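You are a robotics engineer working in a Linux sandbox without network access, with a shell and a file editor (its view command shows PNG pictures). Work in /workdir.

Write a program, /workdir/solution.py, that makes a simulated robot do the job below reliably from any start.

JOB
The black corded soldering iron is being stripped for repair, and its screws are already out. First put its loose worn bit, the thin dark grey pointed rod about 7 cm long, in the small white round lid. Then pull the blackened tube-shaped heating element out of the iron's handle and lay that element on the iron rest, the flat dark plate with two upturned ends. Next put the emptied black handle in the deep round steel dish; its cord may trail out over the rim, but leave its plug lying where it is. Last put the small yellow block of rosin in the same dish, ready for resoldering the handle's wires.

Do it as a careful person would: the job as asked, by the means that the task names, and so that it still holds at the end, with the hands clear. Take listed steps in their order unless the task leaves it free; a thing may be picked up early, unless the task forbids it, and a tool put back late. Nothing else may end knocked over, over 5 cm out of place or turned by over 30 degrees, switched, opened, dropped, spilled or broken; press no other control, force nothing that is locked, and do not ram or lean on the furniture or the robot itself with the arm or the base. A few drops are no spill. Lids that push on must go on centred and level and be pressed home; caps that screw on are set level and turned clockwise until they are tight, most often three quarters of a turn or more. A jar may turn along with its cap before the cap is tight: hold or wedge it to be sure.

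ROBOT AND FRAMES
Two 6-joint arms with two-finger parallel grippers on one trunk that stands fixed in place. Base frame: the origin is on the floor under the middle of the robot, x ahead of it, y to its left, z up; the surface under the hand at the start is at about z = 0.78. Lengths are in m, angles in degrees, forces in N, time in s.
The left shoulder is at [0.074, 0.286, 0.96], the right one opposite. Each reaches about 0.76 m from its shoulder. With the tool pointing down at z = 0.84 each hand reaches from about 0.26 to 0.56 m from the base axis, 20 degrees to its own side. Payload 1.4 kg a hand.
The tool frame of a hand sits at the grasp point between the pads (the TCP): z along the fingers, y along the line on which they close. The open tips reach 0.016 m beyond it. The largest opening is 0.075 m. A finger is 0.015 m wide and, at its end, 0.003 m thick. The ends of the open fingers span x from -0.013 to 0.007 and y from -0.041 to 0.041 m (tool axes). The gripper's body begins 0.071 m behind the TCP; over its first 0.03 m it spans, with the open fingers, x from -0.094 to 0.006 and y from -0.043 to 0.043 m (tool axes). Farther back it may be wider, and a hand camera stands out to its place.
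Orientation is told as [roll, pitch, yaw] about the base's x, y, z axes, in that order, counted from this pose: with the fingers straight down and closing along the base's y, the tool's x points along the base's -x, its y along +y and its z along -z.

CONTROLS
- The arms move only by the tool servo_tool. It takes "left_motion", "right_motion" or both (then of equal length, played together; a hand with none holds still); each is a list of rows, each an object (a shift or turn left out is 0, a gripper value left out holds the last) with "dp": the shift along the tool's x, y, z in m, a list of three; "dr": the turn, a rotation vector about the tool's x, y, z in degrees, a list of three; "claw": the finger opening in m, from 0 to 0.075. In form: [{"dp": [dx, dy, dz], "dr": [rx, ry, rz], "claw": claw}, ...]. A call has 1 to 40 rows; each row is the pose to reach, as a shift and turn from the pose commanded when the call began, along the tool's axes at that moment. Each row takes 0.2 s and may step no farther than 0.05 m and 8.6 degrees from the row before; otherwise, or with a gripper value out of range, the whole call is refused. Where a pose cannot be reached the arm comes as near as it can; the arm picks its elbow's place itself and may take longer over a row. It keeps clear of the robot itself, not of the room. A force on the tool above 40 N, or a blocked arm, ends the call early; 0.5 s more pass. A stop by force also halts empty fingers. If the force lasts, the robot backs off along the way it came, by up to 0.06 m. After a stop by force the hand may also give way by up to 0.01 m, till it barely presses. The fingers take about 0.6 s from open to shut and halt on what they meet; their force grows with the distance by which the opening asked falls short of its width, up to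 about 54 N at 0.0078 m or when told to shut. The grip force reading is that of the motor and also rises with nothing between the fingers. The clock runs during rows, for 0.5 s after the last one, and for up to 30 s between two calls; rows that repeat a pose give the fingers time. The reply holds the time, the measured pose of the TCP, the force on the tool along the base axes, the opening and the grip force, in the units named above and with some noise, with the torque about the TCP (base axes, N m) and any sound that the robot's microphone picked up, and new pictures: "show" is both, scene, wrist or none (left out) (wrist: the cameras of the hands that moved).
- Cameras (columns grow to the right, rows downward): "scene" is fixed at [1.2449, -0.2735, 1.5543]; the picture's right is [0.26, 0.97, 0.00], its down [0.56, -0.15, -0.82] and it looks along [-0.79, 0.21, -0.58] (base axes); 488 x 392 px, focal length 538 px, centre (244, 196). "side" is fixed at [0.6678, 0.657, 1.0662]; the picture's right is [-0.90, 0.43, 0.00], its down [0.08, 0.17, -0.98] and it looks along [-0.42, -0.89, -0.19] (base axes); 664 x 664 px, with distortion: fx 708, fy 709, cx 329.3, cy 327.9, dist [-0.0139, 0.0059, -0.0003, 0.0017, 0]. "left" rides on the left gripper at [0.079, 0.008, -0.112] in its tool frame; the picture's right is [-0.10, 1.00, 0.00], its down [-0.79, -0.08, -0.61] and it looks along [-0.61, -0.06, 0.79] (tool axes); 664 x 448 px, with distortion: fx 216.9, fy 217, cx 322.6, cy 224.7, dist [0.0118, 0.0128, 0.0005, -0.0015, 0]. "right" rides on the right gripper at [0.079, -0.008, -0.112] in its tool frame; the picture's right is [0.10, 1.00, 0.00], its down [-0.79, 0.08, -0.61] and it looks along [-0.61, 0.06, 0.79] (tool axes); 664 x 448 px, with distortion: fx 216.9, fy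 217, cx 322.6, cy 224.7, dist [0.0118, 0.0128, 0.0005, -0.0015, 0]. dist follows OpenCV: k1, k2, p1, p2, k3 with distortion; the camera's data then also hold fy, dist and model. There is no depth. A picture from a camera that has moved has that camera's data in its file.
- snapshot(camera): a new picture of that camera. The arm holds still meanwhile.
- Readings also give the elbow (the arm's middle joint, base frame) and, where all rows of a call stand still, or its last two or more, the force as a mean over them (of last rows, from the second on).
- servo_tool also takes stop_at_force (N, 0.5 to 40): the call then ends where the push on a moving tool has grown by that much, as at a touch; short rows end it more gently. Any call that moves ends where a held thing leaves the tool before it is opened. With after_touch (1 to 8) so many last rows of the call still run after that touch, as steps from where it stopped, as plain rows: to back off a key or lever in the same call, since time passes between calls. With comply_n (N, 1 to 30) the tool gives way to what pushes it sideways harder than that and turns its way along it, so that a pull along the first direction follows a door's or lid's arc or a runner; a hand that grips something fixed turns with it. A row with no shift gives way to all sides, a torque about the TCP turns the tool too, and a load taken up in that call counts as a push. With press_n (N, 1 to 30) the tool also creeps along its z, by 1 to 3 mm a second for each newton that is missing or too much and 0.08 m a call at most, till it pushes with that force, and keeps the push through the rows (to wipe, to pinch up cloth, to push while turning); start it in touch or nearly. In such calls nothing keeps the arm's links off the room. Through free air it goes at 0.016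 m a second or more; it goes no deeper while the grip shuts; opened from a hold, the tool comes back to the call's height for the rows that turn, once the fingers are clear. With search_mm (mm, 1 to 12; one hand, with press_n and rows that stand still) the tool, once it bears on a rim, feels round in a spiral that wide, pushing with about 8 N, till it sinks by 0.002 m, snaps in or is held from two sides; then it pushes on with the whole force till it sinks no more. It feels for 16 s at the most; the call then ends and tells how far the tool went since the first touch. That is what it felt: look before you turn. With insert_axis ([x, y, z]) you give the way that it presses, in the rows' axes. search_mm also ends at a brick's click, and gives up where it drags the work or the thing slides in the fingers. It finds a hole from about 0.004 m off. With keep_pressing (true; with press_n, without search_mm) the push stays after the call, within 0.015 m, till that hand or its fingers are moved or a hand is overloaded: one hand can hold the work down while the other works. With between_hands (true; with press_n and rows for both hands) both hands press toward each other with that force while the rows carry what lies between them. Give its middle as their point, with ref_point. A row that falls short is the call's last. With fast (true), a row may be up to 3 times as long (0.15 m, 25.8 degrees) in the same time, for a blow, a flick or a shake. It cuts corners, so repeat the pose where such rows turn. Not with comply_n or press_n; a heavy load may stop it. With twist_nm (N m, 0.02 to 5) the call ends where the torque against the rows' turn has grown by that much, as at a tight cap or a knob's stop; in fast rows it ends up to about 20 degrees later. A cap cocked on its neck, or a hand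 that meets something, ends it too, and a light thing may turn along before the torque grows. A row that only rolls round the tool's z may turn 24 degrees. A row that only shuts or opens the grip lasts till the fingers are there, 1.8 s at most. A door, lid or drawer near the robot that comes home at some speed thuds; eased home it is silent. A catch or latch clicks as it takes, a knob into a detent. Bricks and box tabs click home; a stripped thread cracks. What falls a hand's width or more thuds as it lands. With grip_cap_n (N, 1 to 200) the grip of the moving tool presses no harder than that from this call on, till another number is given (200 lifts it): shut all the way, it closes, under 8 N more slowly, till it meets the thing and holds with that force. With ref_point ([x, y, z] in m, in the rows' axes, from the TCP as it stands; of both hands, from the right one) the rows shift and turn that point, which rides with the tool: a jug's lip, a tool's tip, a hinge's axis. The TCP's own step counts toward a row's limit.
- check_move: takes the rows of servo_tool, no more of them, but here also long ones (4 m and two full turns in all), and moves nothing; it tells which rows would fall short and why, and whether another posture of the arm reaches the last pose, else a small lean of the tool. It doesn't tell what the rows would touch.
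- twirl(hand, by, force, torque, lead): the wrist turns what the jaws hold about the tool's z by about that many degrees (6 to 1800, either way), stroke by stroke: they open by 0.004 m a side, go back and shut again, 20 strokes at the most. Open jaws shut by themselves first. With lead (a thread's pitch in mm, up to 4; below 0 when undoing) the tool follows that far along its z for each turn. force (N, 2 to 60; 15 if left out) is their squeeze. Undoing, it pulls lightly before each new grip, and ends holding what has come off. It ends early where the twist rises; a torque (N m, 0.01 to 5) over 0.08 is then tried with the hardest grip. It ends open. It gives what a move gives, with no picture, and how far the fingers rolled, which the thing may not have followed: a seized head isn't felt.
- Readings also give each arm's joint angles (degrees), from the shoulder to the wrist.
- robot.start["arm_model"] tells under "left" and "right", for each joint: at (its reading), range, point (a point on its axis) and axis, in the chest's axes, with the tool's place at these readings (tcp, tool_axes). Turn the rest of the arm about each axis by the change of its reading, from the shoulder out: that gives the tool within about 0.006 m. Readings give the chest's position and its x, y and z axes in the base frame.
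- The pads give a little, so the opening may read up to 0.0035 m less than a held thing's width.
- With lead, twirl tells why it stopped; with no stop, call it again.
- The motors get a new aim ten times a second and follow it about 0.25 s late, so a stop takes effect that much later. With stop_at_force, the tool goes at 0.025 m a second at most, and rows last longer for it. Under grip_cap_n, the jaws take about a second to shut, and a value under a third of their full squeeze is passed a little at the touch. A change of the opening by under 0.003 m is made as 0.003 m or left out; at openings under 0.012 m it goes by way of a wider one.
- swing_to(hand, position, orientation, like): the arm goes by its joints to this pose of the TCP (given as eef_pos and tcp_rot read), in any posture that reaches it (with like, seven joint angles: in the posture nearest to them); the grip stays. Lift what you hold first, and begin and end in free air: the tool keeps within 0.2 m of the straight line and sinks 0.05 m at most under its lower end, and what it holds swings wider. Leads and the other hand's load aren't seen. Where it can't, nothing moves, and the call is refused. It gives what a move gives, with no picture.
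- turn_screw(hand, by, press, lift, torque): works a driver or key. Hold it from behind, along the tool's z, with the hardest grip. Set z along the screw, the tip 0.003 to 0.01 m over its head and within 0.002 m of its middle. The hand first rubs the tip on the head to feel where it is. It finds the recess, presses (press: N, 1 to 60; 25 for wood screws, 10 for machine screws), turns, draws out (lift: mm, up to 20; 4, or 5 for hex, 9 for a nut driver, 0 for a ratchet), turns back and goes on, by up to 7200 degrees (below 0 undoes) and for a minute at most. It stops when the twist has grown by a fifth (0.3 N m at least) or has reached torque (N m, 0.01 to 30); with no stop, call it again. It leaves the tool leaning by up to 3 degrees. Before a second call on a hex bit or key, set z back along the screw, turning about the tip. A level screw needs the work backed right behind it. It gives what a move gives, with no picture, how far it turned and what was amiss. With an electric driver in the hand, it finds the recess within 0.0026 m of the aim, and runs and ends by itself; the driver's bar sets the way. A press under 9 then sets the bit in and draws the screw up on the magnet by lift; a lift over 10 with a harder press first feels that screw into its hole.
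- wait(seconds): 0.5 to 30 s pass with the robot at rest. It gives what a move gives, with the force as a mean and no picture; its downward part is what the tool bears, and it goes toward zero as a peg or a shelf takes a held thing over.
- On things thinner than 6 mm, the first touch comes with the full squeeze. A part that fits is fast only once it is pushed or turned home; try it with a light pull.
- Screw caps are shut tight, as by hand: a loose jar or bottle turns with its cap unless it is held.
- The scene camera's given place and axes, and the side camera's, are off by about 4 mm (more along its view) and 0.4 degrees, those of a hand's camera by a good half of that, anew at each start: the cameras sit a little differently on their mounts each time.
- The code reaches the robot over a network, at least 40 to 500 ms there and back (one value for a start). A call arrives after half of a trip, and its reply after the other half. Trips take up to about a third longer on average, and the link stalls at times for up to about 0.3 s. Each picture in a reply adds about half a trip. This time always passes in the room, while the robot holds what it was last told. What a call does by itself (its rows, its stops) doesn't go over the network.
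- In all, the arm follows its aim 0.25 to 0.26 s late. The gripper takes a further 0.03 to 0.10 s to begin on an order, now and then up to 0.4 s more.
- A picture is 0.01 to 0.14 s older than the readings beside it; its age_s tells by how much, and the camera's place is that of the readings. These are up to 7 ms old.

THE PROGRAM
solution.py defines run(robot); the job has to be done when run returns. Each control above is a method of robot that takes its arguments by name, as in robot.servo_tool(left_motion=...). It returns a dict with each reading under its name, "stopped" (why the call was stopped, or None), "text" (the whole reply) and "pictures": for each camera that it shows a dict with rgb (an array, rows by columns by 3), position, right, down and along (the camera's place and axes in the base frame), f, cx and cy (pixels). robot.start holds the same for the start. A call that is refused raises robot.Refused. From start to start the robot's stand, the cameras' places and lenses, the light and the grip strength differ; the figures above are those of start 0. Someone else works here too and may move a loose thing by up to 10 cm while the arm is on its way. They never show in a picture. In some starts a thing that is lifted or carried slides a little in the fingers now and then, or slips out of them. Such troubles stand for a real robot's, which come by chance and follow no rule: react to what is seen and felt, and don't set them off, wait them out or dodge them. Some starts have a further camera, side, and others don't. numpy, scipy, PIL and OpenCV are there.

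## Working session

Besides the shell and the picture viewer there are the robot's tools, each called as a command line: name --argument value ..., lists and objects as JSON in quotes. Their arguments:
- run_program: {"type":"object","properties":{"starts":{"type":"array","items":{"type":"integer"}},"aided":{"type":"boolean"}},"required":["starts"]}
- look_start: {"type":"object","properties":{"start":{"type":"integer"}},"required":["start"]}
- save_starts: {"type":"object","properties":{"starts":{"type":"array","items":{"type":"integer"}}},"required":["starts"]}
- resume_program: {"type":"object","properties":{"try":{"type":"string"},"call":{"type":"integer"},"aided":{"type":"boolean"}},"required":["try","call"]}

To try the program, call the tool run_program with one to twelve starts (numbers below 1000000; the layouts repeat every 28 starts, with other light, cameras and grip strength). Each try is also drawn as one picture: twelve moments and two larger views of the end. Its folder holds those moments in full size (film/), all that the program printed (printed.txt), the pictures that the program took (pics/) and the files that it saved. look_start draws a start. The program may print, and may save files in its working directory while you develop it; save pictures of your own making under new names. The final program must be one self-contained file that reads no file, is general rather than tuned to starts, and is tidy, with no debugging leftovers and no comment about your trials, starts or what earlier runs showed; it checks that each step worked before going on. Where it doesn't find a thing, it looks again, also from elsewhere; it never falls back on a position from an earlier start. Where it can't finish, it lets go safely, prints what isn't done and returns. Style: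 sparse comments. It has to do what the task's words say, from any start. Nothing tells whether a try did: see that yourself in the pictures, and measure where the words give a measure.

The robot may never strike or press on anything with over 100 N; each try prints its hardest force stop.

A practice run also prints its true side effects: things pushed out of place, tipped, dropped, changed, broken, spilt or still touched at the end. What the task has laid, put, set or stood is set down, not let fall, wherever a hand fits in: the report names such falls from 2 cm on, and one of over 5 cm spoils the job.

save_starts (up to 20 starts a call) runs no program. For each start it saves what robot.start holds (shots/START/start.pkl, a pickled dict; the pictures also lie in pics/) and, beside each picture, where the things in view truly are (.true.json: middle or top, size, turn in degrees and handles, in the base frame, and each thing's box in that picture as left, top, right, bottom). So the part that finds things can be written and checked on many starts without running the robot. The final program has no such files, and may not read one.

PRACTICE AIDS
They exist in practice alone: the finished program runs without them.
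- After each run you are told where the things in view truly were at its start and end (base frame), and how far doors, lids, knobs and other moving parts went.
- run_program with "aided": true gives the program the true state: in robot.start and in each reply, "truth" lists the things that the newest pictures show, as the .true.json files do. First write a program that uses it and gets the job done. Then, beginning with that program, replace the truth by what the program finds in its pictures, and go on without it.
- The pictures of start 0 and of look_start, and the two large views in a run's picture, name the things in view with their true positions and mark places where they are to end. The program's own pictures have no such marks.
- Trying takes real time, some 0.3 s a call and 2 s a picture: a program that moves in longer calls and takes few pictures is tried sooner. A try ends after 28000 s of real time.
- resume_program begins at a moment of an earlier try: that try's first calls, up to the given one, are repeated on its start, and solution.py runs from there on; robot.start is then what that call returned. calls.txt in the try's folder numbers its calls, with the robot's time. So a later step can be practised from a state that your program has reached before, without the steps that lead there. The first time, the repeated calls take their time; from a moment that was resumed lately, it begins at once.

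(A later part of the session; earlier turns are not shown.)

```bash
cd /workdir; cat dev/src/g_job.py
```

```text
# ---------------------------------------------------------------- the job

LOOKOUTS = [(0.30, 0.13, 0.95), (0.40, 0.14, 0.93), (0.36, 0.30, 0.95)]
PARKED = (0.29, 0.32, 0.98)
HOVER = 0.045
TRIES_A_STEP = 8
STEPS = {BIT: "the worn bit is not in the lid", ELEMENT: "the heating element is not on the rest",
         HANDLE: "the handle is not in the dish", ROSIN: "the rosin is not in the dish"}


def centred(in_hand):
    """The pose of a thing in the tool's frame once the pads have laid it square between them."""
    axis = np.abs(in_hand[1, :3]).argmax()
    facing = in_hand[:3, axis] * np.sign(in_hand[1, axis])
    return frame(in_hand[:3, 3] * [1, 0, 1], turn(np.cross(facing, [0, 1, 0])) @ in_hand[:3, :3])


class Job:
    def __init__(self, robot):
        self.rig = Rig(robot)
        self.hands = self.left, self.right = self.rig.hands["left"], self.rig.hands["right"]
        self.scene = Scene()
        self.done, self.set_down, self.missing = set(), set(), set()
        self.stripped = False

    # ---- seeing

    def survey(self):
        rig = self.rig
        views = [rig.view_of(camera, picture) for camera, picture in rig.robot.start["pictures"].items()]
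        for x, y, z in LOOKOUTS:
            goals = {hand: hand.joints_for(tool_pose([x, hand.side * y, z]))[0][0] for hand in self.hands}
            rig.sweep({hand: np.linspace(hand.q, q, 12) for hand, q in goals.items()})
            views += rig.wrist_views(self.hands)
        rig.map_bench(views)
        self.scene.take_in(list(rig.keyframes) or views)

    def observe(self, *hands):
        views = [self.rig.locate(view) for view in self.rig.wrist_views(hands)] + self.rig.fixed_views()
        for shape in list(self.scene.poses):
            self.scene.track(shape, views)
        self.missing &= self.scene.unsure
        for hand in hands:
            if hand.holding:
                self.refit_load(hand, views)
        return views

    def refit_load(self, hand, views):
        """See how a thing sits in the fingers; a big change has to fit clearly better."""
        shape, relief, (x, y, z) = hand.holding, self.scene.relief(), hand.pose[:3, :3].T
        if max(shown(shape, hand.load, views, relief).values(), default=0) < 0.25:
            return
        ways = [np.r_[shift, 0, 0, 0] for shift in (0.01 * x, 0.008 * z, 0.002 * y)] + [np.r_[0, 0, 0, 0.17 * y]]
        match = lambda ways, *scales: self.scene.match(shape, hand.load, views, lambda _: ways, relief, scales)
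        pose, score = match(ways[:3], 0.3, 0.15)
        pose, score = max((pose, score + 0.04), match(ways, 1, 0.4, 0.15), key=SCORE)
        pose, score = max((pose, score + 0.04), match(ways, 2.2, 1, 0.4, 0.15), key=SCORE)
        if score > shape.sure:
            hand.in_hand = centred(inverse(hand.pose) @ pose)

    def find(self, shape):
        """Look from further places for a thing that is not where it was thought to be."""
        scene, views = self.scene, []
        if shape in scene.poses and shape not in self.missing:
            return
        spots = [tool_pose([x, side * y, z]) for x, y, z in LOOKOUTS for side in SIDES.values()]
        if shape in scene.poses:
            last = scene.poses[shape]
            spots = [tool_pose(last[:3, 3], yaw, 25) @ frame([0, 0, -0.105]) for yaw in (0, -50, 50)] \
                + sorted(spots, key=lambda spot: flat_gap(spot, last))
        for spot in spots:
            costs = {hand: posture_cost(hand, spot[None], FULL_OPEN, scene.relief())[0] for hand in self.hands}
            hand = min(costs, key=lambda h: costs[h] + 3 * bool(h.holding) - 4 * h.side * spot[1, 3])
            if costs[hand] > 10:
                continue
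            if hand.holding:
                self.put(hand)
            self.make_room(hand, spot)
            self.go(hand, spot, FULL_OPEN)
            views = [view for view in views if view.located][-3:] + self.observe(hand)
            if not scene.sure(shape):
                scene.search(shape, views)
            if scene.sure(shape):
                self.missing.discard(shape)
                return
        raise Setback(f"the {shape.name} is nowhere to be seen")

    def check(self, shape):
        self.done.discard(shape)
        for thing in (HOME[shape], shape):
            self.missing |= {thing} & self.scene.unsure
            self.find(thing)
        if not self.scene.at_home(shape):
            raise Setback(STEPS[shape])
        self.done.add(shape)

    # ---- planning

    def best_target(self, shape, hand, in_hand, width, targets, relief):
        """The best of some poses for a thing that is held so, and its cost."""
        poses, costs = targets
        tools, tilts = laying(shape, poses, in_hand)
        tools = off_floor(tools, self.scene.floor_at(poses[0]), width)
        costs = costs + posture_cost(hand, tools, width + 0.008, relief) + 3 * (tools[:, 2, 0] + 0.42) ** 2 + tilts / 5
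        if hand.holding:
            costs += 0.15 * np.linalg.norm(turn_of(tools[:, :3, :3] @ hand.pose[:3, :3].T), axis=1)
        return poses[costs.argmin()], costs.min()

    def laying_cost(self, shape, lifted):
        """A function that rates a grasp by how well it lets a thing be laid in its place."""
        targets, relief = self.scene.homes(shape), self.scene.relief(lifted)
        return lambda *grasp: self.best_target(shape, *grasp, targets, relief)[1]

    def choose_grasp(self, shape, hands, then):
        """The cost, hand, grasp and width that suit both the thing where it lies and what `then` rates."""
        grip, pose, relief = GRIPS[shape], self.scene.poses[shape], self.scene.relief(shape)
        grasps, widths, dislikes = grip.choices()
        options = []
        for hand, width in itertools.product(hands, set(widths)):
            index = np.flatnonzero(widths == width)
            tools = off_floor(pose @ grasps[index], self.scene.floor_at(pose) - 0.0005, width + grip.slack)
            costs = dislikes[index] + posture_cost(hand, tools, width + grip.slack, relief)
            options += [(cost, hand, inverse(pose) @ tool, width) for cost, tool in zip(costs, tools)]
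        best = (np.inf, None, None, None)
        for cost, hand, grasp, width in sorted(options, key=COST)[:40]:
            if cost < best[0]:
                best = min(best, (cost + then(hand, inverse(grasp), width), hand, grasp, width), key=COST)
        return best

    def plan_pull(self, hand, in_hand, width):
        """The cost, the tool pose for holding the iron out, and the other hand's grasp on its element."""
        scene, helper, relief = self.scene, self.rig.other(hand), self.scene.relief(IRON)
        middle = frame(scene.first_poses[:, :3, 3].mean(0))
        places = itertools.product(np.arange(0.28, 0.47, 0.03), np.arange(-0.12, 0.13, 0.04), (70, 85, 100))
        irons = np.array([frame([x, y, BENCH + 0.06], about("z", yaw * helper.side)) for x, y, yaw in places])
        tools, recoil = irons @ inverse(in_hand), 0.08 * irons[:, :3, 0]
        costs = relief.crowding(moved(irons, thing_cloud(IRON))) + 8 * flat_gap(irons @ ELEMENT_SEAT, middle)
        costs += posture_cost(hand, tools, width, relief)
        costs += posture_cost(hand, shifted(tools, -recoil), width, relief) / 2
        if ROSIN in scene.poses:
            costs += 20 * np.maximum(0.11 - flat_gap(irons @ frame([-0.1, 0, 0]), scene.poses[ROSIN]), 0)
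        best = np.argsort(costs)[:30]
        irons, tools, recoil, costs = irons[best], tools[best], recoil[best], costs[best]
        own = cKDTree(moved(inverse(in_hand), hand_cloud(round(width, 3))))
        grasps, (thickness, *_), dislikes = GRIPS[ELEMENT].choices()
        opening, laying_cost, options = thickness + GRIPS[ELEMENT].slack, self.laying_cost(ELEMENT, IRON), []
        for grasp, dislike in zip(ELEMENT_SEAT @ grasps, dislikes):
            if grasp[0, 0] > 0 and own.query(moved(grasp, hand_cloud(opening)))[0].min() > 0.025:
                total = costs + dislike + posture_cost(helper, irons @ grasp, opening, relief)
                total += posture_cost(helper, shifted(irons @ grasp, recoil), opening, relief) / 2
                total += laying_cost(helper, inverse(grasp) @ ELEMENT_SEAT, thickness)
                options.append((total.min(), tools[total.argmin()], grasp))
        return min(options, key=COST, default=(np.inf, None, None))

    # ---- moving

    def obstacles(self, hand):
        other = self.rig.other(hand)
        busy = other.holding and other.holding is not IRON
        return self.scene.relief(also=[moved(other.pose, other.cloud())] if busy else [])

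    def go(self, hand, goal, claw=None):
        self.rig.travel(hand, goal, self.obstacles(hand), claw)

    def park(self, hand):
        x, y, z = PARKED
        goal = tool_pose([x, hand.side * y, z])
        if differ(hand.pose, goal, 0.03, 15):
            self.go(hand, goal)

    def make_room(self, hand, goal):
        other = self.rig.other(hand)
        if other.holding and flat_gap(other.load, goal) < 0.22:
            self.put(other)
        if not other.holding:
            self.park(other)

    def approach(self, hand, goal, heights, watched):
        """Come down on a goal in stages, looking before each; false if a watched thing has moved."""
        scene, top = self.scene, hand.pose[2, 3]
        planned = {shape: scene.poses[shape] for shape in watched}
        for stage, height in enumerate(heights):
            self.observe(hand)
            if stage == 0 and watched and watched[0] in scene.unsure:
                self.missing.add(watched[0])
                raise Setback(f"the {watched[0].name} is not where it was")
            if any(differ(pose, scene.poses[shape], 0.007, 8) for shape, pose in planned.items()):
                self.rig.close_in(hand, shifted(hand.pose, (top - hand.pose[2, 3]) * UP))
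                return False
            if not self.rig.close_in(hand, shifted(goal(), height * UP), exactly=stage >= 1):
                if hand.holding and stage:
                    break
                raise Setback(f"something is in the way of the {hand.name} hand")
        return True

    def pick(self, shape, hands, then):
        scene = self.scene
        for _ in range(5):
            _, hand, grasp, width = self.choose_grasp(shape, [h for h in hands if not h.holding], then)
            if hand is None:
                raise Setback(f"no grasp suits the {shape.name}")
            goal = lambda: scene.poses[shape] @ grasp
            self.make_room(hand, goal())
            self.go(hand, shifted(goal(), HOVER * UP), width + GRIPS[shape].slack)
            if self.approach(hand, goal, (0.012, 0.0, 0.0), [shape]):
                self.rig.grip(hand, 0.0)
                if not width - 0.0045 < hand.opening < width + 0.004:
                    raise Setback(f"the fingers did not close on the {shape.name}")
                hand.holding, hand.in_hand = shape, centred(inverse(hand.pose) @ scene.poses.pop(shape))
                self.set_down.discard(shape)
                self.rig.slide(hand, shifted(hand.pose, 0.02 * UP), 0.008)
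                self.observe(hand)
                return hand
        raise Setback(f"the {shape.name} does not keep still")

    def put(self, hand, vessel=None):
        """Set a hand's load down in a vessel, or else on the open bench."""
        scene, shape = self.scene, hand.holding
        watched = [vessel] + [s for s in scene.poses if HOME.get(s) is vessel] if vessel else []
        lift = max(vessel.height - FLOORS[vessel] + 0.012, 0.022) if vessel else 0.022
        for _ in range(5):
            targets = scene.homes(shape) if vessel else scene.free_spots(shape, hand.load)
            target, _ = self.best_target(shape, hand, hand.in_hand, hand.opening, targets, self.obstacles(hand))
            anchor = lambda: scene.poses[vessel][:3, 3] if vessel else 0
            offset = shifted(target, -anchor())
            tool = lambda: laying(shape, shifted(offset, anchor())[None], hand.in_hand)[0][0]
            goal = lambda: off_floor(tool(), scene.floor_at(target), hand.opening)
            self.go(hand, shifted(goal(), lift * UP))
            if self.approach(hand, goal, (lift / 2 + 0.003, 0.005, -0.0015), watched):
                self.let_go(hand)
                self.set_down.add(shape)
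                self.observe(hand)
                return
        raise Setback(f"found no steady place for the {shape.name}")

    def let_go(self, hand):
        if hand.holding:
            self.scene.expect(hand.holding, hand.load)
        hand.holding = None
        if hand.shut:
            self.rig.grip(hand, min(hand.opening + 0.011, FULL_OPEN))
        self.rig.slide(hand, shifted(hand.pose, 0.06 * UP), 0.012)

    # ---- the steps

    def strip(self):
        """Hold the iron out with one hand and pull its element out with the other."""
        rig, hand, helper = self.rig, self.right, self.left
        if helper.holding:
            self.put(helper)
        if not hand.holding:
            self.find(DISH)
            self.find(IRON)
            laying_cost = self.laying_cost(HANDLE, IRON)
            self.pick(IRON, [hand], lambda *grasp: self.plan_pull(*grasp)[0] + laying_cost(*grasp))
        _, tool, grasp = self.plan_pull(hand, hand.in_hand, hand.opening)
        if tool is None:
            self.put(hand)
            raise Setback("the grip on the iron leaves no room for the other hand")
        self.go(hand, tool)
        self.observe(hand)
        (thickness, *_), slack = GRIPS[ELEMENT].widths.values(), GRIPS[ELEMENT].slack
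        self.go(helper, hand.load @ grasp @ frame([0, 0, -0.055]), thickness + slack)
        for back in (0.025, 0.0, 0.0):
            self.observe(helper, hand)
            rig.close_in(helper, hand.load @ grasp @ frame([0, 0, -back]), exactly=back == 0)
        rig.grip(helper, 0.0)
        if abs(helper.opening - thickness) > 0.003:
            raise Setback("the fingers did not close on the element")
        helper.holding, helper.in_hand = ELEMENT, centred(inverse(helper.pose) @ hand.load @ ELEMENT_SEAT)
        self.pull_apart()
        self.observe(helper, hand)

    def pull_apart(self):
        """Draw the hands apart a little at a time, high enough for their recoil."""
        rig, relief, axis = self.rig, self.scene.relief(), self.right.load[:3, 0]
        ways = {self.right: -axis, self.left: axis}
        began = {hand: hand.pose for hand in ways}

        def spread_by(gap, lift):
            return {hand: hand.way_through(shifted(began[hand], way * gap / 2 + lift * UP), hand.q)
                    for hand, way in ways.items()}

        rig.heard, lift = "", 0.0
        for _ in range(20):
            spread = sum((hand.pose[:3, 3] - began[hand][:3, 3]) @ way for hand, way in ways.items())
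            recoils = [moved(hand.true_poses(hand.q + hand.lag)[0], hand.cloud()) for hand in ways]
            lift += max(0, max(map(relief.sunk, recoils)) + 0.012)
            rig.play(spread_by(spread + 0.017, lift), 0.006, keep_load=True)
            if self.came_apart():
                self.right.holding, self.stripped = HANDLE, True
                rig.play(spread_by(0.08, 0), 0.012)
                return
        raise Setback("the element does not come out")

    def came_apart(self):
        gap = apart(self.left.load, self.right.load @ ELEMENT_SEAT)[0]
        return "pop" in self.rig.heard or gap > 0.06 and not (self.left.empty or self.right.empty)

    def deliver(self, shape):
        scene, vessel = self.scene, HOME[shape]
        self.find(vessel)
        if shape is ELEMENT and not self.stripped:
            self.strip()
        hand = next((hand for hand in self.hands if hand.holding is shape), None)
        if hand is None:
            self.find(shape)
            if not (shape in self.set_down and scene.at_home(shape)):
                hand = self.pick(shape, self.hands, self.laying_cost(shape, shape))
        if hand:
            if not self.rig.other(hand).holding:
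                self.park(self.rig.other(hand))
            self.put(hand, vessel)
        self.check(shape)

    def withdraw(self):
        """Set down whatever is held and take the hands away."""
        for hand in sorted(self.hands, key=lambda hand: bool(hand.holding)):
            if hand.holding:
                self.put(hand)
            self.park(hand)

    def review(self):
        self.withdraw()
        self.observe(*self.hands)
        for shape in STEPS:
            self.check(shape)

    def recover(self):
        """Work out what each hand still has, take the strain off, and look again."""
        left, right = self.hands
        if right.holding is IRON and left.holding is ELEMENT:
            if self.came_apart():
                right.holding, self.stripped = HANDLE, True
            elif right.empty and not left.empty:
                right.holding, left.holding, left.in_hand = None, IRON, left.in_hand @ inverse(ELEMENT_SEAT)
            else:
                left.holding = None
        for hand in self.hands:
            if hand.holding and hand.empty:
                self.scene.expect(hand.holding, hand.load)
                self.missing.add(hand.holding)
                hand.holding = None
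        self.rig.play({hand: hand.q[None] for hand in self.hands}, 0.012)
        for hand in self.hands:
            if not hand.holding and hand.pose[2, 3] < BENCH + 0.1:
                self.let_go(hand)
        self.observe(*self.hands)

    def work(self):
        self.survey()
        setbacks = []
        while sum(step == len(self.done) for step, _ in setbacks) < TRIES_A_STEP:
            try:
                if setbacks:
                    self.recover()
                    if setbacks.count(setbacks[-1]) % 3 == 0:
                        self.withdraw()
                for shape in STEPS:
                    if shape not in self.done:
                        self.deliver(shape)
                return self.review()
            except (Setback, self.rig.robot.Refused) as trouble:
                print(f"Setback: {trouble}.")
                setbacks.append((len(self.done), str(trouble)))

    def wind_up(self):
        for _ in range(3):
            try:
                if len(self.done) < len(STEPS):
                    self.recover()
                return self.withdraw()
            except (Setback, self.rig.robot.Refused) as trouble:
                print(f"Setback: {trouble}.")


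def run(robot):
    job = Job(robot)
    try:
        job.work()
    except (Setback, robot.Refused) as trouble:
        print(f"Giving up: {trouble}.")
    job.wind_up()
    undone = [text for shape, text in STEPS.items() if shape not in job.done]
    print(f"Not done: {'; '.join(undone)}." if undone else "All four steps are done.")
```

```bash
cd /workdir; cat dev/src/a_base.py dev/src/b_view.py
```

```text
"""Strip a soldering iron: bit to the lid, element to the rest, handle and rosin to the dish.

The hand cameras are located from the grain of the bench, which also gives the true pose of each
hand. Things are found by fitting their outlines, and are looked at again before and after each move.
"""
import dataclasses
import functools
import itertools
import operator

import cv2
import numpy as np
from scipy.ndimage import maximum_filter1d, uniform_filter1d
from scipy.spatial import ConvexHull, cKDTree
from scipy.spatial.transform import Rotation

BENCH = 0.78
PLATFORM_FRONT, PLATFORM_TOP = 0.162, 0.9
WORK_MIDDLE, WORK_HALF = np.array([0.44, 0.05]), np.array([0.28, 0.45])
UP = np.array([0.0, 0.0, 1.0])
DOWN_TOOL = np.diag([-1.0, 1.0, -1.0])
SIDES = {"left": 1, "right": -1}
FULL_OPEN = 0.075
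TIP_CORNERS = np.array([[0.005, 0.0, 0.016], [-0.0055, 0.0, 0.016]])
COST, SCORE = operator.itemgetter(0), operator.itemgetter(1)


class Setback(Exception):
    """A step did not work out and may be tried again."""


# ---------------------------------------------------------------- geometry

def turn(vector):
    return Rotation.from_rotvec(vector).as_matrix()


def turn_of(matrix):
    return Rotation.from_matrix(matrix).as_rotvec()


def about(axis, degrees):
    return turn(np.eye(3)["xyz".index(axis)] * np.radians(degrees))


def frame(position=(0, 0, 0), rotation=np.eye(3)):
    pose = np.eye(4)
    pose[:3, :3], pose[:3, 3] = rotation, position
    return pose


def frame_of_axes(position, axes):
    u, _, v = np.linalg.svd(np.array(axes, float).T)
    return frame(position, u @ v)


def inverse(pose):
    return frame(-pose[:3, :3].T @ pose[:3, 3], pose[:3, :3].T)


def moved(pose, points):
    """Points carried by a pose, or by each pose of a stack."""
    origin = pose[:, None, :3, 3] if pose.ndim > 2 else pose[:3, 3]
    return np.asarray(points) @ np.swapaxes(pose[..., :3, :3], -1, -2) + origin


def shifted(pose, by):
    pose = pose.copy()
    pose[..., :3, 3] += by
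    return pose


def tilted(pose, by):
    pose = pose.copy()
    pose[..., :3, :3] = turn(by) @ pose[..., :3, :3]
    return pose


def nudged(pose, twist):
    return tilted(shifted(pose, twist[:3]), twist[3:])


def twist_between(a, b):
    return np.r_[b[:3, 3] - a[:3, 3], turn_of(b[:3, :3] @ a[:3, :3].T)]


def apart(a, b):
    """Distance in metres and angle in degrees between two poses."""
    twist = twist_between(a, b)
    return np.linalg.norm(twist[:3]), np.degrees(np.linalg.norm(twist[3:]))


def differ(a, b, distance, degrees):
    return bool((np.array(apart(a, b)) > (distance, degrees)).any())


def flat_gap(a, b):
    return np.linalg.norm(a[..., :2, 3] - b[..., :2, 3], axis=-1)


def heading(pose):
    return np.degrees(np.arctan2(pose[1, 0], pose[0, 0]))


def skew(v):
    return np.cross(np.eye(3), np.asarray(v)[..., None, :])


def tool_pose(position, yaw=0.0, lean=0.0):
    """Fingers down, leaning forward by `lean` towards the heading `yaw`."""
    return frame(position, about("z", yaw) @ about("y", -lean) @ DOWN_TOOL)


def box(xs, ys, zs):
    return np.array(list(itertools.product(xs, ys, zs)), float)


def hand_parts(opening):
    """Convex pieces of a gripper in its tool frame, fingers first."""
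    blade = [(0.007, 0.016, 0.003), (-0.005, 0.016, 0.003), (-0.05, -0.035, 0.012),
             (0.009, -0.058, 0.028), (-0.05, -0.058, 0.028)]
    heel = [(-0.05, -0.035, 0.012), (-0.092, -0.05, 0.02), (-0.092, -0.07, 0.028),
            (0.009, -0.07, 0.028), (0.009, -0.056, 0.028)]
    parts = [np.array([[x, side * (opening / 2 + y), z] for x, z, thick in corners for y in (0, thick)])
             for corners in (blade, heel) for side in (1, -1)]
    return parts + [box((-0.094, 0.009), (-0.047, 0.047), (-0.06, -0.088)),
                    box((-0.09, -0.012), (-0.03, 0.03), (-0.08, -0.2))]


CAMERA_PARTS = [box((-0.015, 0.08), (-0.01, 0.01), (-0.117, -0.127)),
                box((0.072, 0.103), (-0.02, 0.02), (-0.107, -0.139))]


class Chain:
    """Kinematics of one arm, for many poses at a time."""

    JOINTS = [0, 1, 3, 4, 5, 6]

    def __init__(self, model, reading):
        chest = frame_of_axes(reading["chest position"], reading["chest axes"])
        pick = lambda key: np.array(model[key], float)[self.JOINTS]
        self.at, self.range = np.radians(pick("at")), np.radians(pick("range"))
        self.points = moved(chest, pick("point"))
        self.axes = pick("axis") @ chest[:3, :3].T
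        self.axes /= np.linalg.norm(self.axes, axis=1)[:, None]
        self.tool = chest @ frame_of_axes(model["tcp"], model["tool_axes"])

    def forward(self, q):
        """Tool poses, Jacobians and the points and axes of the joints."""
        q = np.atleast_2d(q)
        pose = np.tile(np.eye(4), (len(q), 1, 1))
        points, axes = [], []
        for i, (point, axis) in enumerate(zip(self.points, self.axes)):
            points.append(pose[:, :3, :3] @ point + pose[:, :3, 3])
            axes.append(pose[:, :3, :3] @ axis)
            step = np.tile(np.eye(4), (len(q), 1, 1))
            step[:, :3, :3] = turn(np.outer(q[:, i] - self.at[i], axis))
            step[:, :3, 3] = point - step[:, :3, :3] @ point
            pose = pose @ step
        pose = pose @ self.tool
        points, axes = np.stack(points, 1), np.stack(axes, 1)
        jacobian = np.concatenate([np.cross(axes, pose[:, None, :3, 3] - points), axes], 2)
        return pose, jacobian.transpose(0, 2, 1), points, axes

    def guess(self, poses):
        reach = poses[:, :2, 3] - self.points[0, :2]
        bearing = np.arctan2(reach[:, 1], reach[:, 0])
        yaw = np.arctan2(-poses[:, 0, 1], poses[:, 1, 1])
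        q = np.tile(np.radians([0, 20, 95, 50, 90, 0]), (len(poses), 1))
        q[:, 0] = bearing * np.sign(self.axes[0, 2])
        q[:, 5] = ((bearing - yaw + np.pi) % (2 * np.pi) - np.pi) * np.sign(self.axes[0, 2])
        return q

    def solve(self, poses, seed=None):
        """Joint angles for the poses, regardless of their limits, and whether each pose is met."""
        poses = np.reshape(poses, (-1, 4, 4))
        q = self.guess(poses) if seed is None else np.array(np.broadcast_to(seed, (len(poses), 6)))
        for _ in range(20):
            now, jacobian, _, _ = self.forward(q)
            error = np.c_[poses[:, :3, 3] - now[:, :3, 3],
                          turn_of(poses[:, :3, :3] @ now[:, :3, :3].transpose(0, 2, 1))]
            met = np.abs(error).max(1) < 1e-4
            if met.all():
                break
            back = jacobian.transpose(0, 2, 1)
            step = np.linalg.solve(back @ jacobian + 1e-5 * np.eye(6), back @ error[..., None])[..., 0]
            q += step / np.maximum(1, np.abs(step).max(1, keepdims=True) / 0.4)
        return q, met

    def margin(self, q):
        """Degrees left to the nearest joint limit; a nearly straight elbow counts as one."""
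        low = self.range[:, 0].copy()
        low[2] = np.radians(22)
        return np.degrees(np.minimum(q - low, self.range[:, 1] - q).min(-1))


# ---------------------------------------------------------------- pictures and the bench's grain

MAP_ORIGIN = np.array([0.10, -0.52])
MAP_SIZE = (752, 1184)
MAP_STEP = 0.001
CELL = 8


def map_points(index, height=0.0):
    xy = MAP_ORIGIN + np.asarray(index) * MAP_STEP
    return np.concatenate([xy, np.full(xy.shape[:-1] + (1,), BENCH + height)], -1)


def blur(image, sigma):
    return cv2.GaussianBlur(image, (0, 0), sigma)


def disc(radius):
    return cv2.getStructuringElement(cv2.MORPH_ELLIPSE, (2 * radius + 1,) * 2)


def sample(image, pixels, border=0.0):
    """Bilinear look-up at an array of (column, row) positions."""
    flat = np.clip(pixels, -9, 9000).astype(np.float32).reshape(-1, 2)
    count = len(flat)
    grid = np.resize(flat, (count // 1024 + 1, 1024, 2))
    values = cv2.remap(image, grid, None, cv2.INTER_LINEAR, borderValue=border)
    return values.reshape((-1,) + image.shape[2:])[:count].reshape(pixels.shape[:-1] + image.shape[2:])


class View:
    """One picture, with the pose of its camera as told and as found."""

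    def __init__(self, camera, picture):
        self.camera, self.picture = camera, picture
        self.rgb = np.ascontiguousarray(picture["rgb"])
        self.focal = np.array([picture["f"], picture.get("fy", picture["f"])])
        self.centre = np.array([picture["cx"], picture["cy"]]) - 0.5
        self.dist = np.array(picture.get("dist", np.zeros(5)), float)
        self.told = frame_of_axes(picture["position"], [picture[k] for k in ("right", "down", "along")])
        self.pose = self.told.copy()
        self.clear = np.ones(self.rgb.shape[:2], np.uint8)
        self.clear_for = {}
        self.located, self.joints = False, None

    def log_colour(self):
        return np.log(blur(self.rgb.astype(np.float32), 0.6) + 15)

    def pixels(self, local):
        x, y = np.moveaxis(local[..., :2] / np.maximum(local[..., 2:], 1e-3), -1, 0)
        k1, k2, p1, p2, k3 = self.dist
        r2 = np.minimum(x * x + y * y, 6)
        gain = 1 + r2 * (k1 + r2 * (k2 + r2 * k3))
        bent = np.stack([x * gain + 2 * p1 * x * y + p2 * (r2 + 2 * x * x),
                         y * gain + 2 * p2 * x * y + p1 * (r2 + 2 * y * y)], -1)
        return np.clip(bent * self.focal + self.centre, -5000, 5000)

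    def local(self, points):
        return (points - self.pose[:3, 3]) @ self.pose[:3, :3]

    def project(self, points):
        return self.pixels(self.local(points))

    def cover(self, parts, margin=0):
        """Mask of the pixels that convex parts (points in the base frame) cover."""
        mask = np.zeros(self.clear.shape, np.uint8)
        for part in parts:
            local = self.local(part)
            if local[:, 2].min() < 0.02:
                pairs = np.array(list(itertools.combinations(local, 2)))
                local = np.concatenate([pairs[:, 0] + t * (pairs[:, 1] - pairs[:, 0]) for t in np.linspace(0, 1, 9)])
                local = local[local[:, 2] > 0.02]
            if len(local) > 2:
                cv2.fillConvexPoly(mask, cv2.convexHull(np.round(self.pixels(local)).astype(np.int32)), 1)
        return cv2.dilate(mask, disc(margin)) if margin else mask

    def plan_view(self, height=0.0, shrink=1):
        """Pixel positions of the map's points at a height over the bench, and the pixels a millimetre there."""
        rows, columns = (np.arange(n // CELL) * CELL + (CELL - 1) / 2 for n in MAP_SIZE)
        local = self.local(map_points(np.stack(np.meshgrid(rows, columns, indexing="ij"), -1), height))
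        pixels = self.pixels(local).astype(np.float32)
        slope = np.stack([np.gradient(pixels, axis=0), np.gradient(pixels, axis=1)], -1) / CELL
        size, area = (slope ** 2).sum((2, 3)), np.abs(np.linalg.det(slope))
        detail = np.sqrt(np.maximum(size - np.sqrt(np.maximum(size ** 2 - 4 * area ** 2, 0)), 0) / 2)
        detail[local[..., 2] < 0.01] = 0
        return cv2.resize(pixels, (MAP_SIZE[1] // shrink, MAP_SIZE[0] // shrink)), detail

    def rectify(self):
        """Lay the grain of the bench out flat, as the present pose sees it."""
        pixels, self.detail = self.plan_view()
        r, g, b = np.moveaxis(blur(self.rgb.astype(np.float32), 1.5) + 8, -1, 0)
        light = (r + g + b) / 3
        bench = (light > 50) & (light < 255) & ((2 * r > 1.08 * (g + b)) | (light > 150)) & (g - b < 0.25 * light)
        bench = cv2.erode(bench.astype(np.uint8) & self.clear, disc(2))
        seen = cv2.remap(bench, pixels, None, cv2.INTER_NEAREST) * (cv2.resize(self.detail, MAP_SIZE[::-1]) > 0.22)
        seen = seen.astype(np.float32)
        grey = cv2.remap(np.log(self.rgb[..., :2].astype(np.float32).mean(2) + 20), pixels, None, cv2.INTER_CUBIC)
        mean = lambda image, sigma: blur(image * seen, sigma) / (blur(seen, sigma) + 1e-6)
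        grain = (mean(grey, 1) - mean(grey, 4)) * seen
        self.grain = (np.clip(grain / (np.sqrt(mean(grain ** 2, 6)) + 0.004), -2.5, 2.5) * 50 + 128.5).astype(np.uint8)
        self.seen = cv2.resize(seen, self.detail.shape[::-1], interpolation=cv2.INTER_AREA)
        self.rectified_at = self.pose.copy()

    def on_bench(self, rays):
        """Where rays meet the bench, and how that changes with the camera's pose."""
        way = rays @ self.pose[:3, :3].T
        reach = way * ((BENCH - self.pose[2, 3]) / way[:, 2:])
        flatten = np.concatenate([np.tile(np.eye(2), (len(way), 1, 1)), -(way[:, :2] / way[:, 2:])[..., None]], 2)
        return self.pose[:2, 3] + reach[:, :2], np.concatenate([flatten, -flatten @ skew(reach)], 2)


class Link:
    """Spots of the bench's grain that two views share."""

    HALF = 16

    def __init__(self, a, b, reach):
        self.a, self.b = a, b
        shared = cv2.blur(a.seen, (4, 4)) * cv2.blur(b.seen, (4, 4)) > 0.55
        stride = int(np.clip(np.sqrt(shared.sum() / 130), 1, 4))
        spots = np.argwhere(shared[::stride, ::stride]) * stride * CELL
        pairs = np.array([p for p in (self.match(i, j, reach) for i, j in spots) if p]).reshape(-1, 4)
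        self.count = 0
        if len(pairs) < 16:
            return
        _, agree = cv2.findHomography(pairs[:, :2].copy(), pairs[:, 2:].copy(), cv2.RANSAC, 1.2 + reach / 35)
        if agree is None or agree.sum() < max(16, 0.3 * len(pairs)):
            return
        pairs = pairs[agree[:, 0] > 0]
        self.count = len(pairs)
        self.rays_a = moved(inverse(a.rectified_at), map_points(pairs[:, :2]))
        self.rays_b = moved(inverse(b.rectified_at), map_points(pairs[:, 2:]))
        cells = tuple((pairs[:, :2] // CELL).astype(int).T)
        coarse = [0.2 / np.maximum(v.detail[cells], 0.2) for v in (a, b)]
        self.sigma = MAP_STEP * np.sqrt(0.06 + coarse[0] ** 2 + coarse[1] ** 2) / self.heights()

    def heights(self):
        return self.a.pose[2, 3] + self.b.pose[2, 3] - 2 * BENCH

    def match(self, i, j, reach):
        half = self.HALF
        if not (half <= i < MAP_SIZE[0] - half and half <= j < MAP_SIZE[1] - half):
            return None
        top, left = max(i - half - reach, 0), max(j - half - reach, 0)
        c = cv2.matchTemplate(self.b.grain[top:i + half + reach + 1, left:j + half + reach + 1],
                              self.a.grain[i - half:i + half + 1, j - half:j + half + 1], cv2.TM_CCOEFF_NORMED)
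        _, best, _, (v, u) = cv2.minMaxLoc(c)
        if best < 0.4 or not (0 < u < c.shape[0] - 1 and 0 < v < c.shape[1] - 1):
            return None
        c = c[u - 1:u + 2, v - 1:v + 2]
        cross = (c[0, 0] + c[2, 2] - c[0, 2] - c[2, 0]) / 4
        bend = np.array([[c[0, 1] + c[2, 1] - 2 * best, cross], [cross, c[1, 0] + c[1, 2] - 2 * best]])
        if np.linalg.eigvalsh(bend)[1] > -0.012:
            return None
        du, dv = -np.linalg.solve(bend, [(c[2, 1] - c[0, 1]) / 2, (c[1, 2] - c[1, 0]) / 2])
        return i, j, top + half + u + du, left + half + v + dv

    def equations(self, robust):
        """Weighted misfits and their Jacobian by both poses; they do not change with the map's scale."""
        (at_a, by_a), (at_b, by_b) = self.a.on_bench(self.rays_a), self.b.on_bench(self.rays_b)
        misfit, jacobian = at_a - at_b, np.concatenate([by_a, -by_b], 2)
        jacobian[:, :, [2, 8]] -= misfit[..., None] / self.heights()
        weight = 1 / (self.sigma * self.heights())
        if robust:
            weight = weight / np.sqrt(1 + (misfit ** 2).sum(1) * weight ** 2 / 4)
        return (misfit * weight[:, None]).ravel(), (jacobian * weight[:, None, None]).reshape(-1, 12)


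def adjust(views, links, prior):
    """Move the views so that their links agree; `prior` gives further misfits and their Jacobian."""
    slot = {view: 6 * i for i, view in enumerate(views)}
    size = 6 * len(views)
    for step in range(6):
        misfit, jacobian = prior(views)
        normal, pull = np.zeros((size + 6, size + 6)), np.zeros(size + 6)
        normal[:size, :size], pull[:size] = jacobian.T @ jacobian, jacobian.T @ misfit
        for link in links:
            misfit, jacobian = link.equations(robust=step > 1)
            index = np.concatenate([slot.get(v, size) + np.arange(6) for v in (link.a, link.b)])
            normal[np.ix_(index, index)] += jacobian.T @ jacobian
            pull[index] += jacobian.T @ misfit
        for view, twist in zip(views, -np.linalg.solve(normal[:size, :size], pull[:size]).reshape(-1, 6)):
            view.pose = nudged(view.pose, twist)


def best_partners(view, others, count):
    shared = lambda o: (o.seen * view.seen * np.minimum(np.minimum(o.detail, view.detail), 0.8) ** 2).sum()
    return sorted((o for o in others if o is not view), key=shared, reverse=True)[:count]


def link_up(view, partners, reach):
    return [link for link in (Link(view, other, reach) for other in partners) if link.count]
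```

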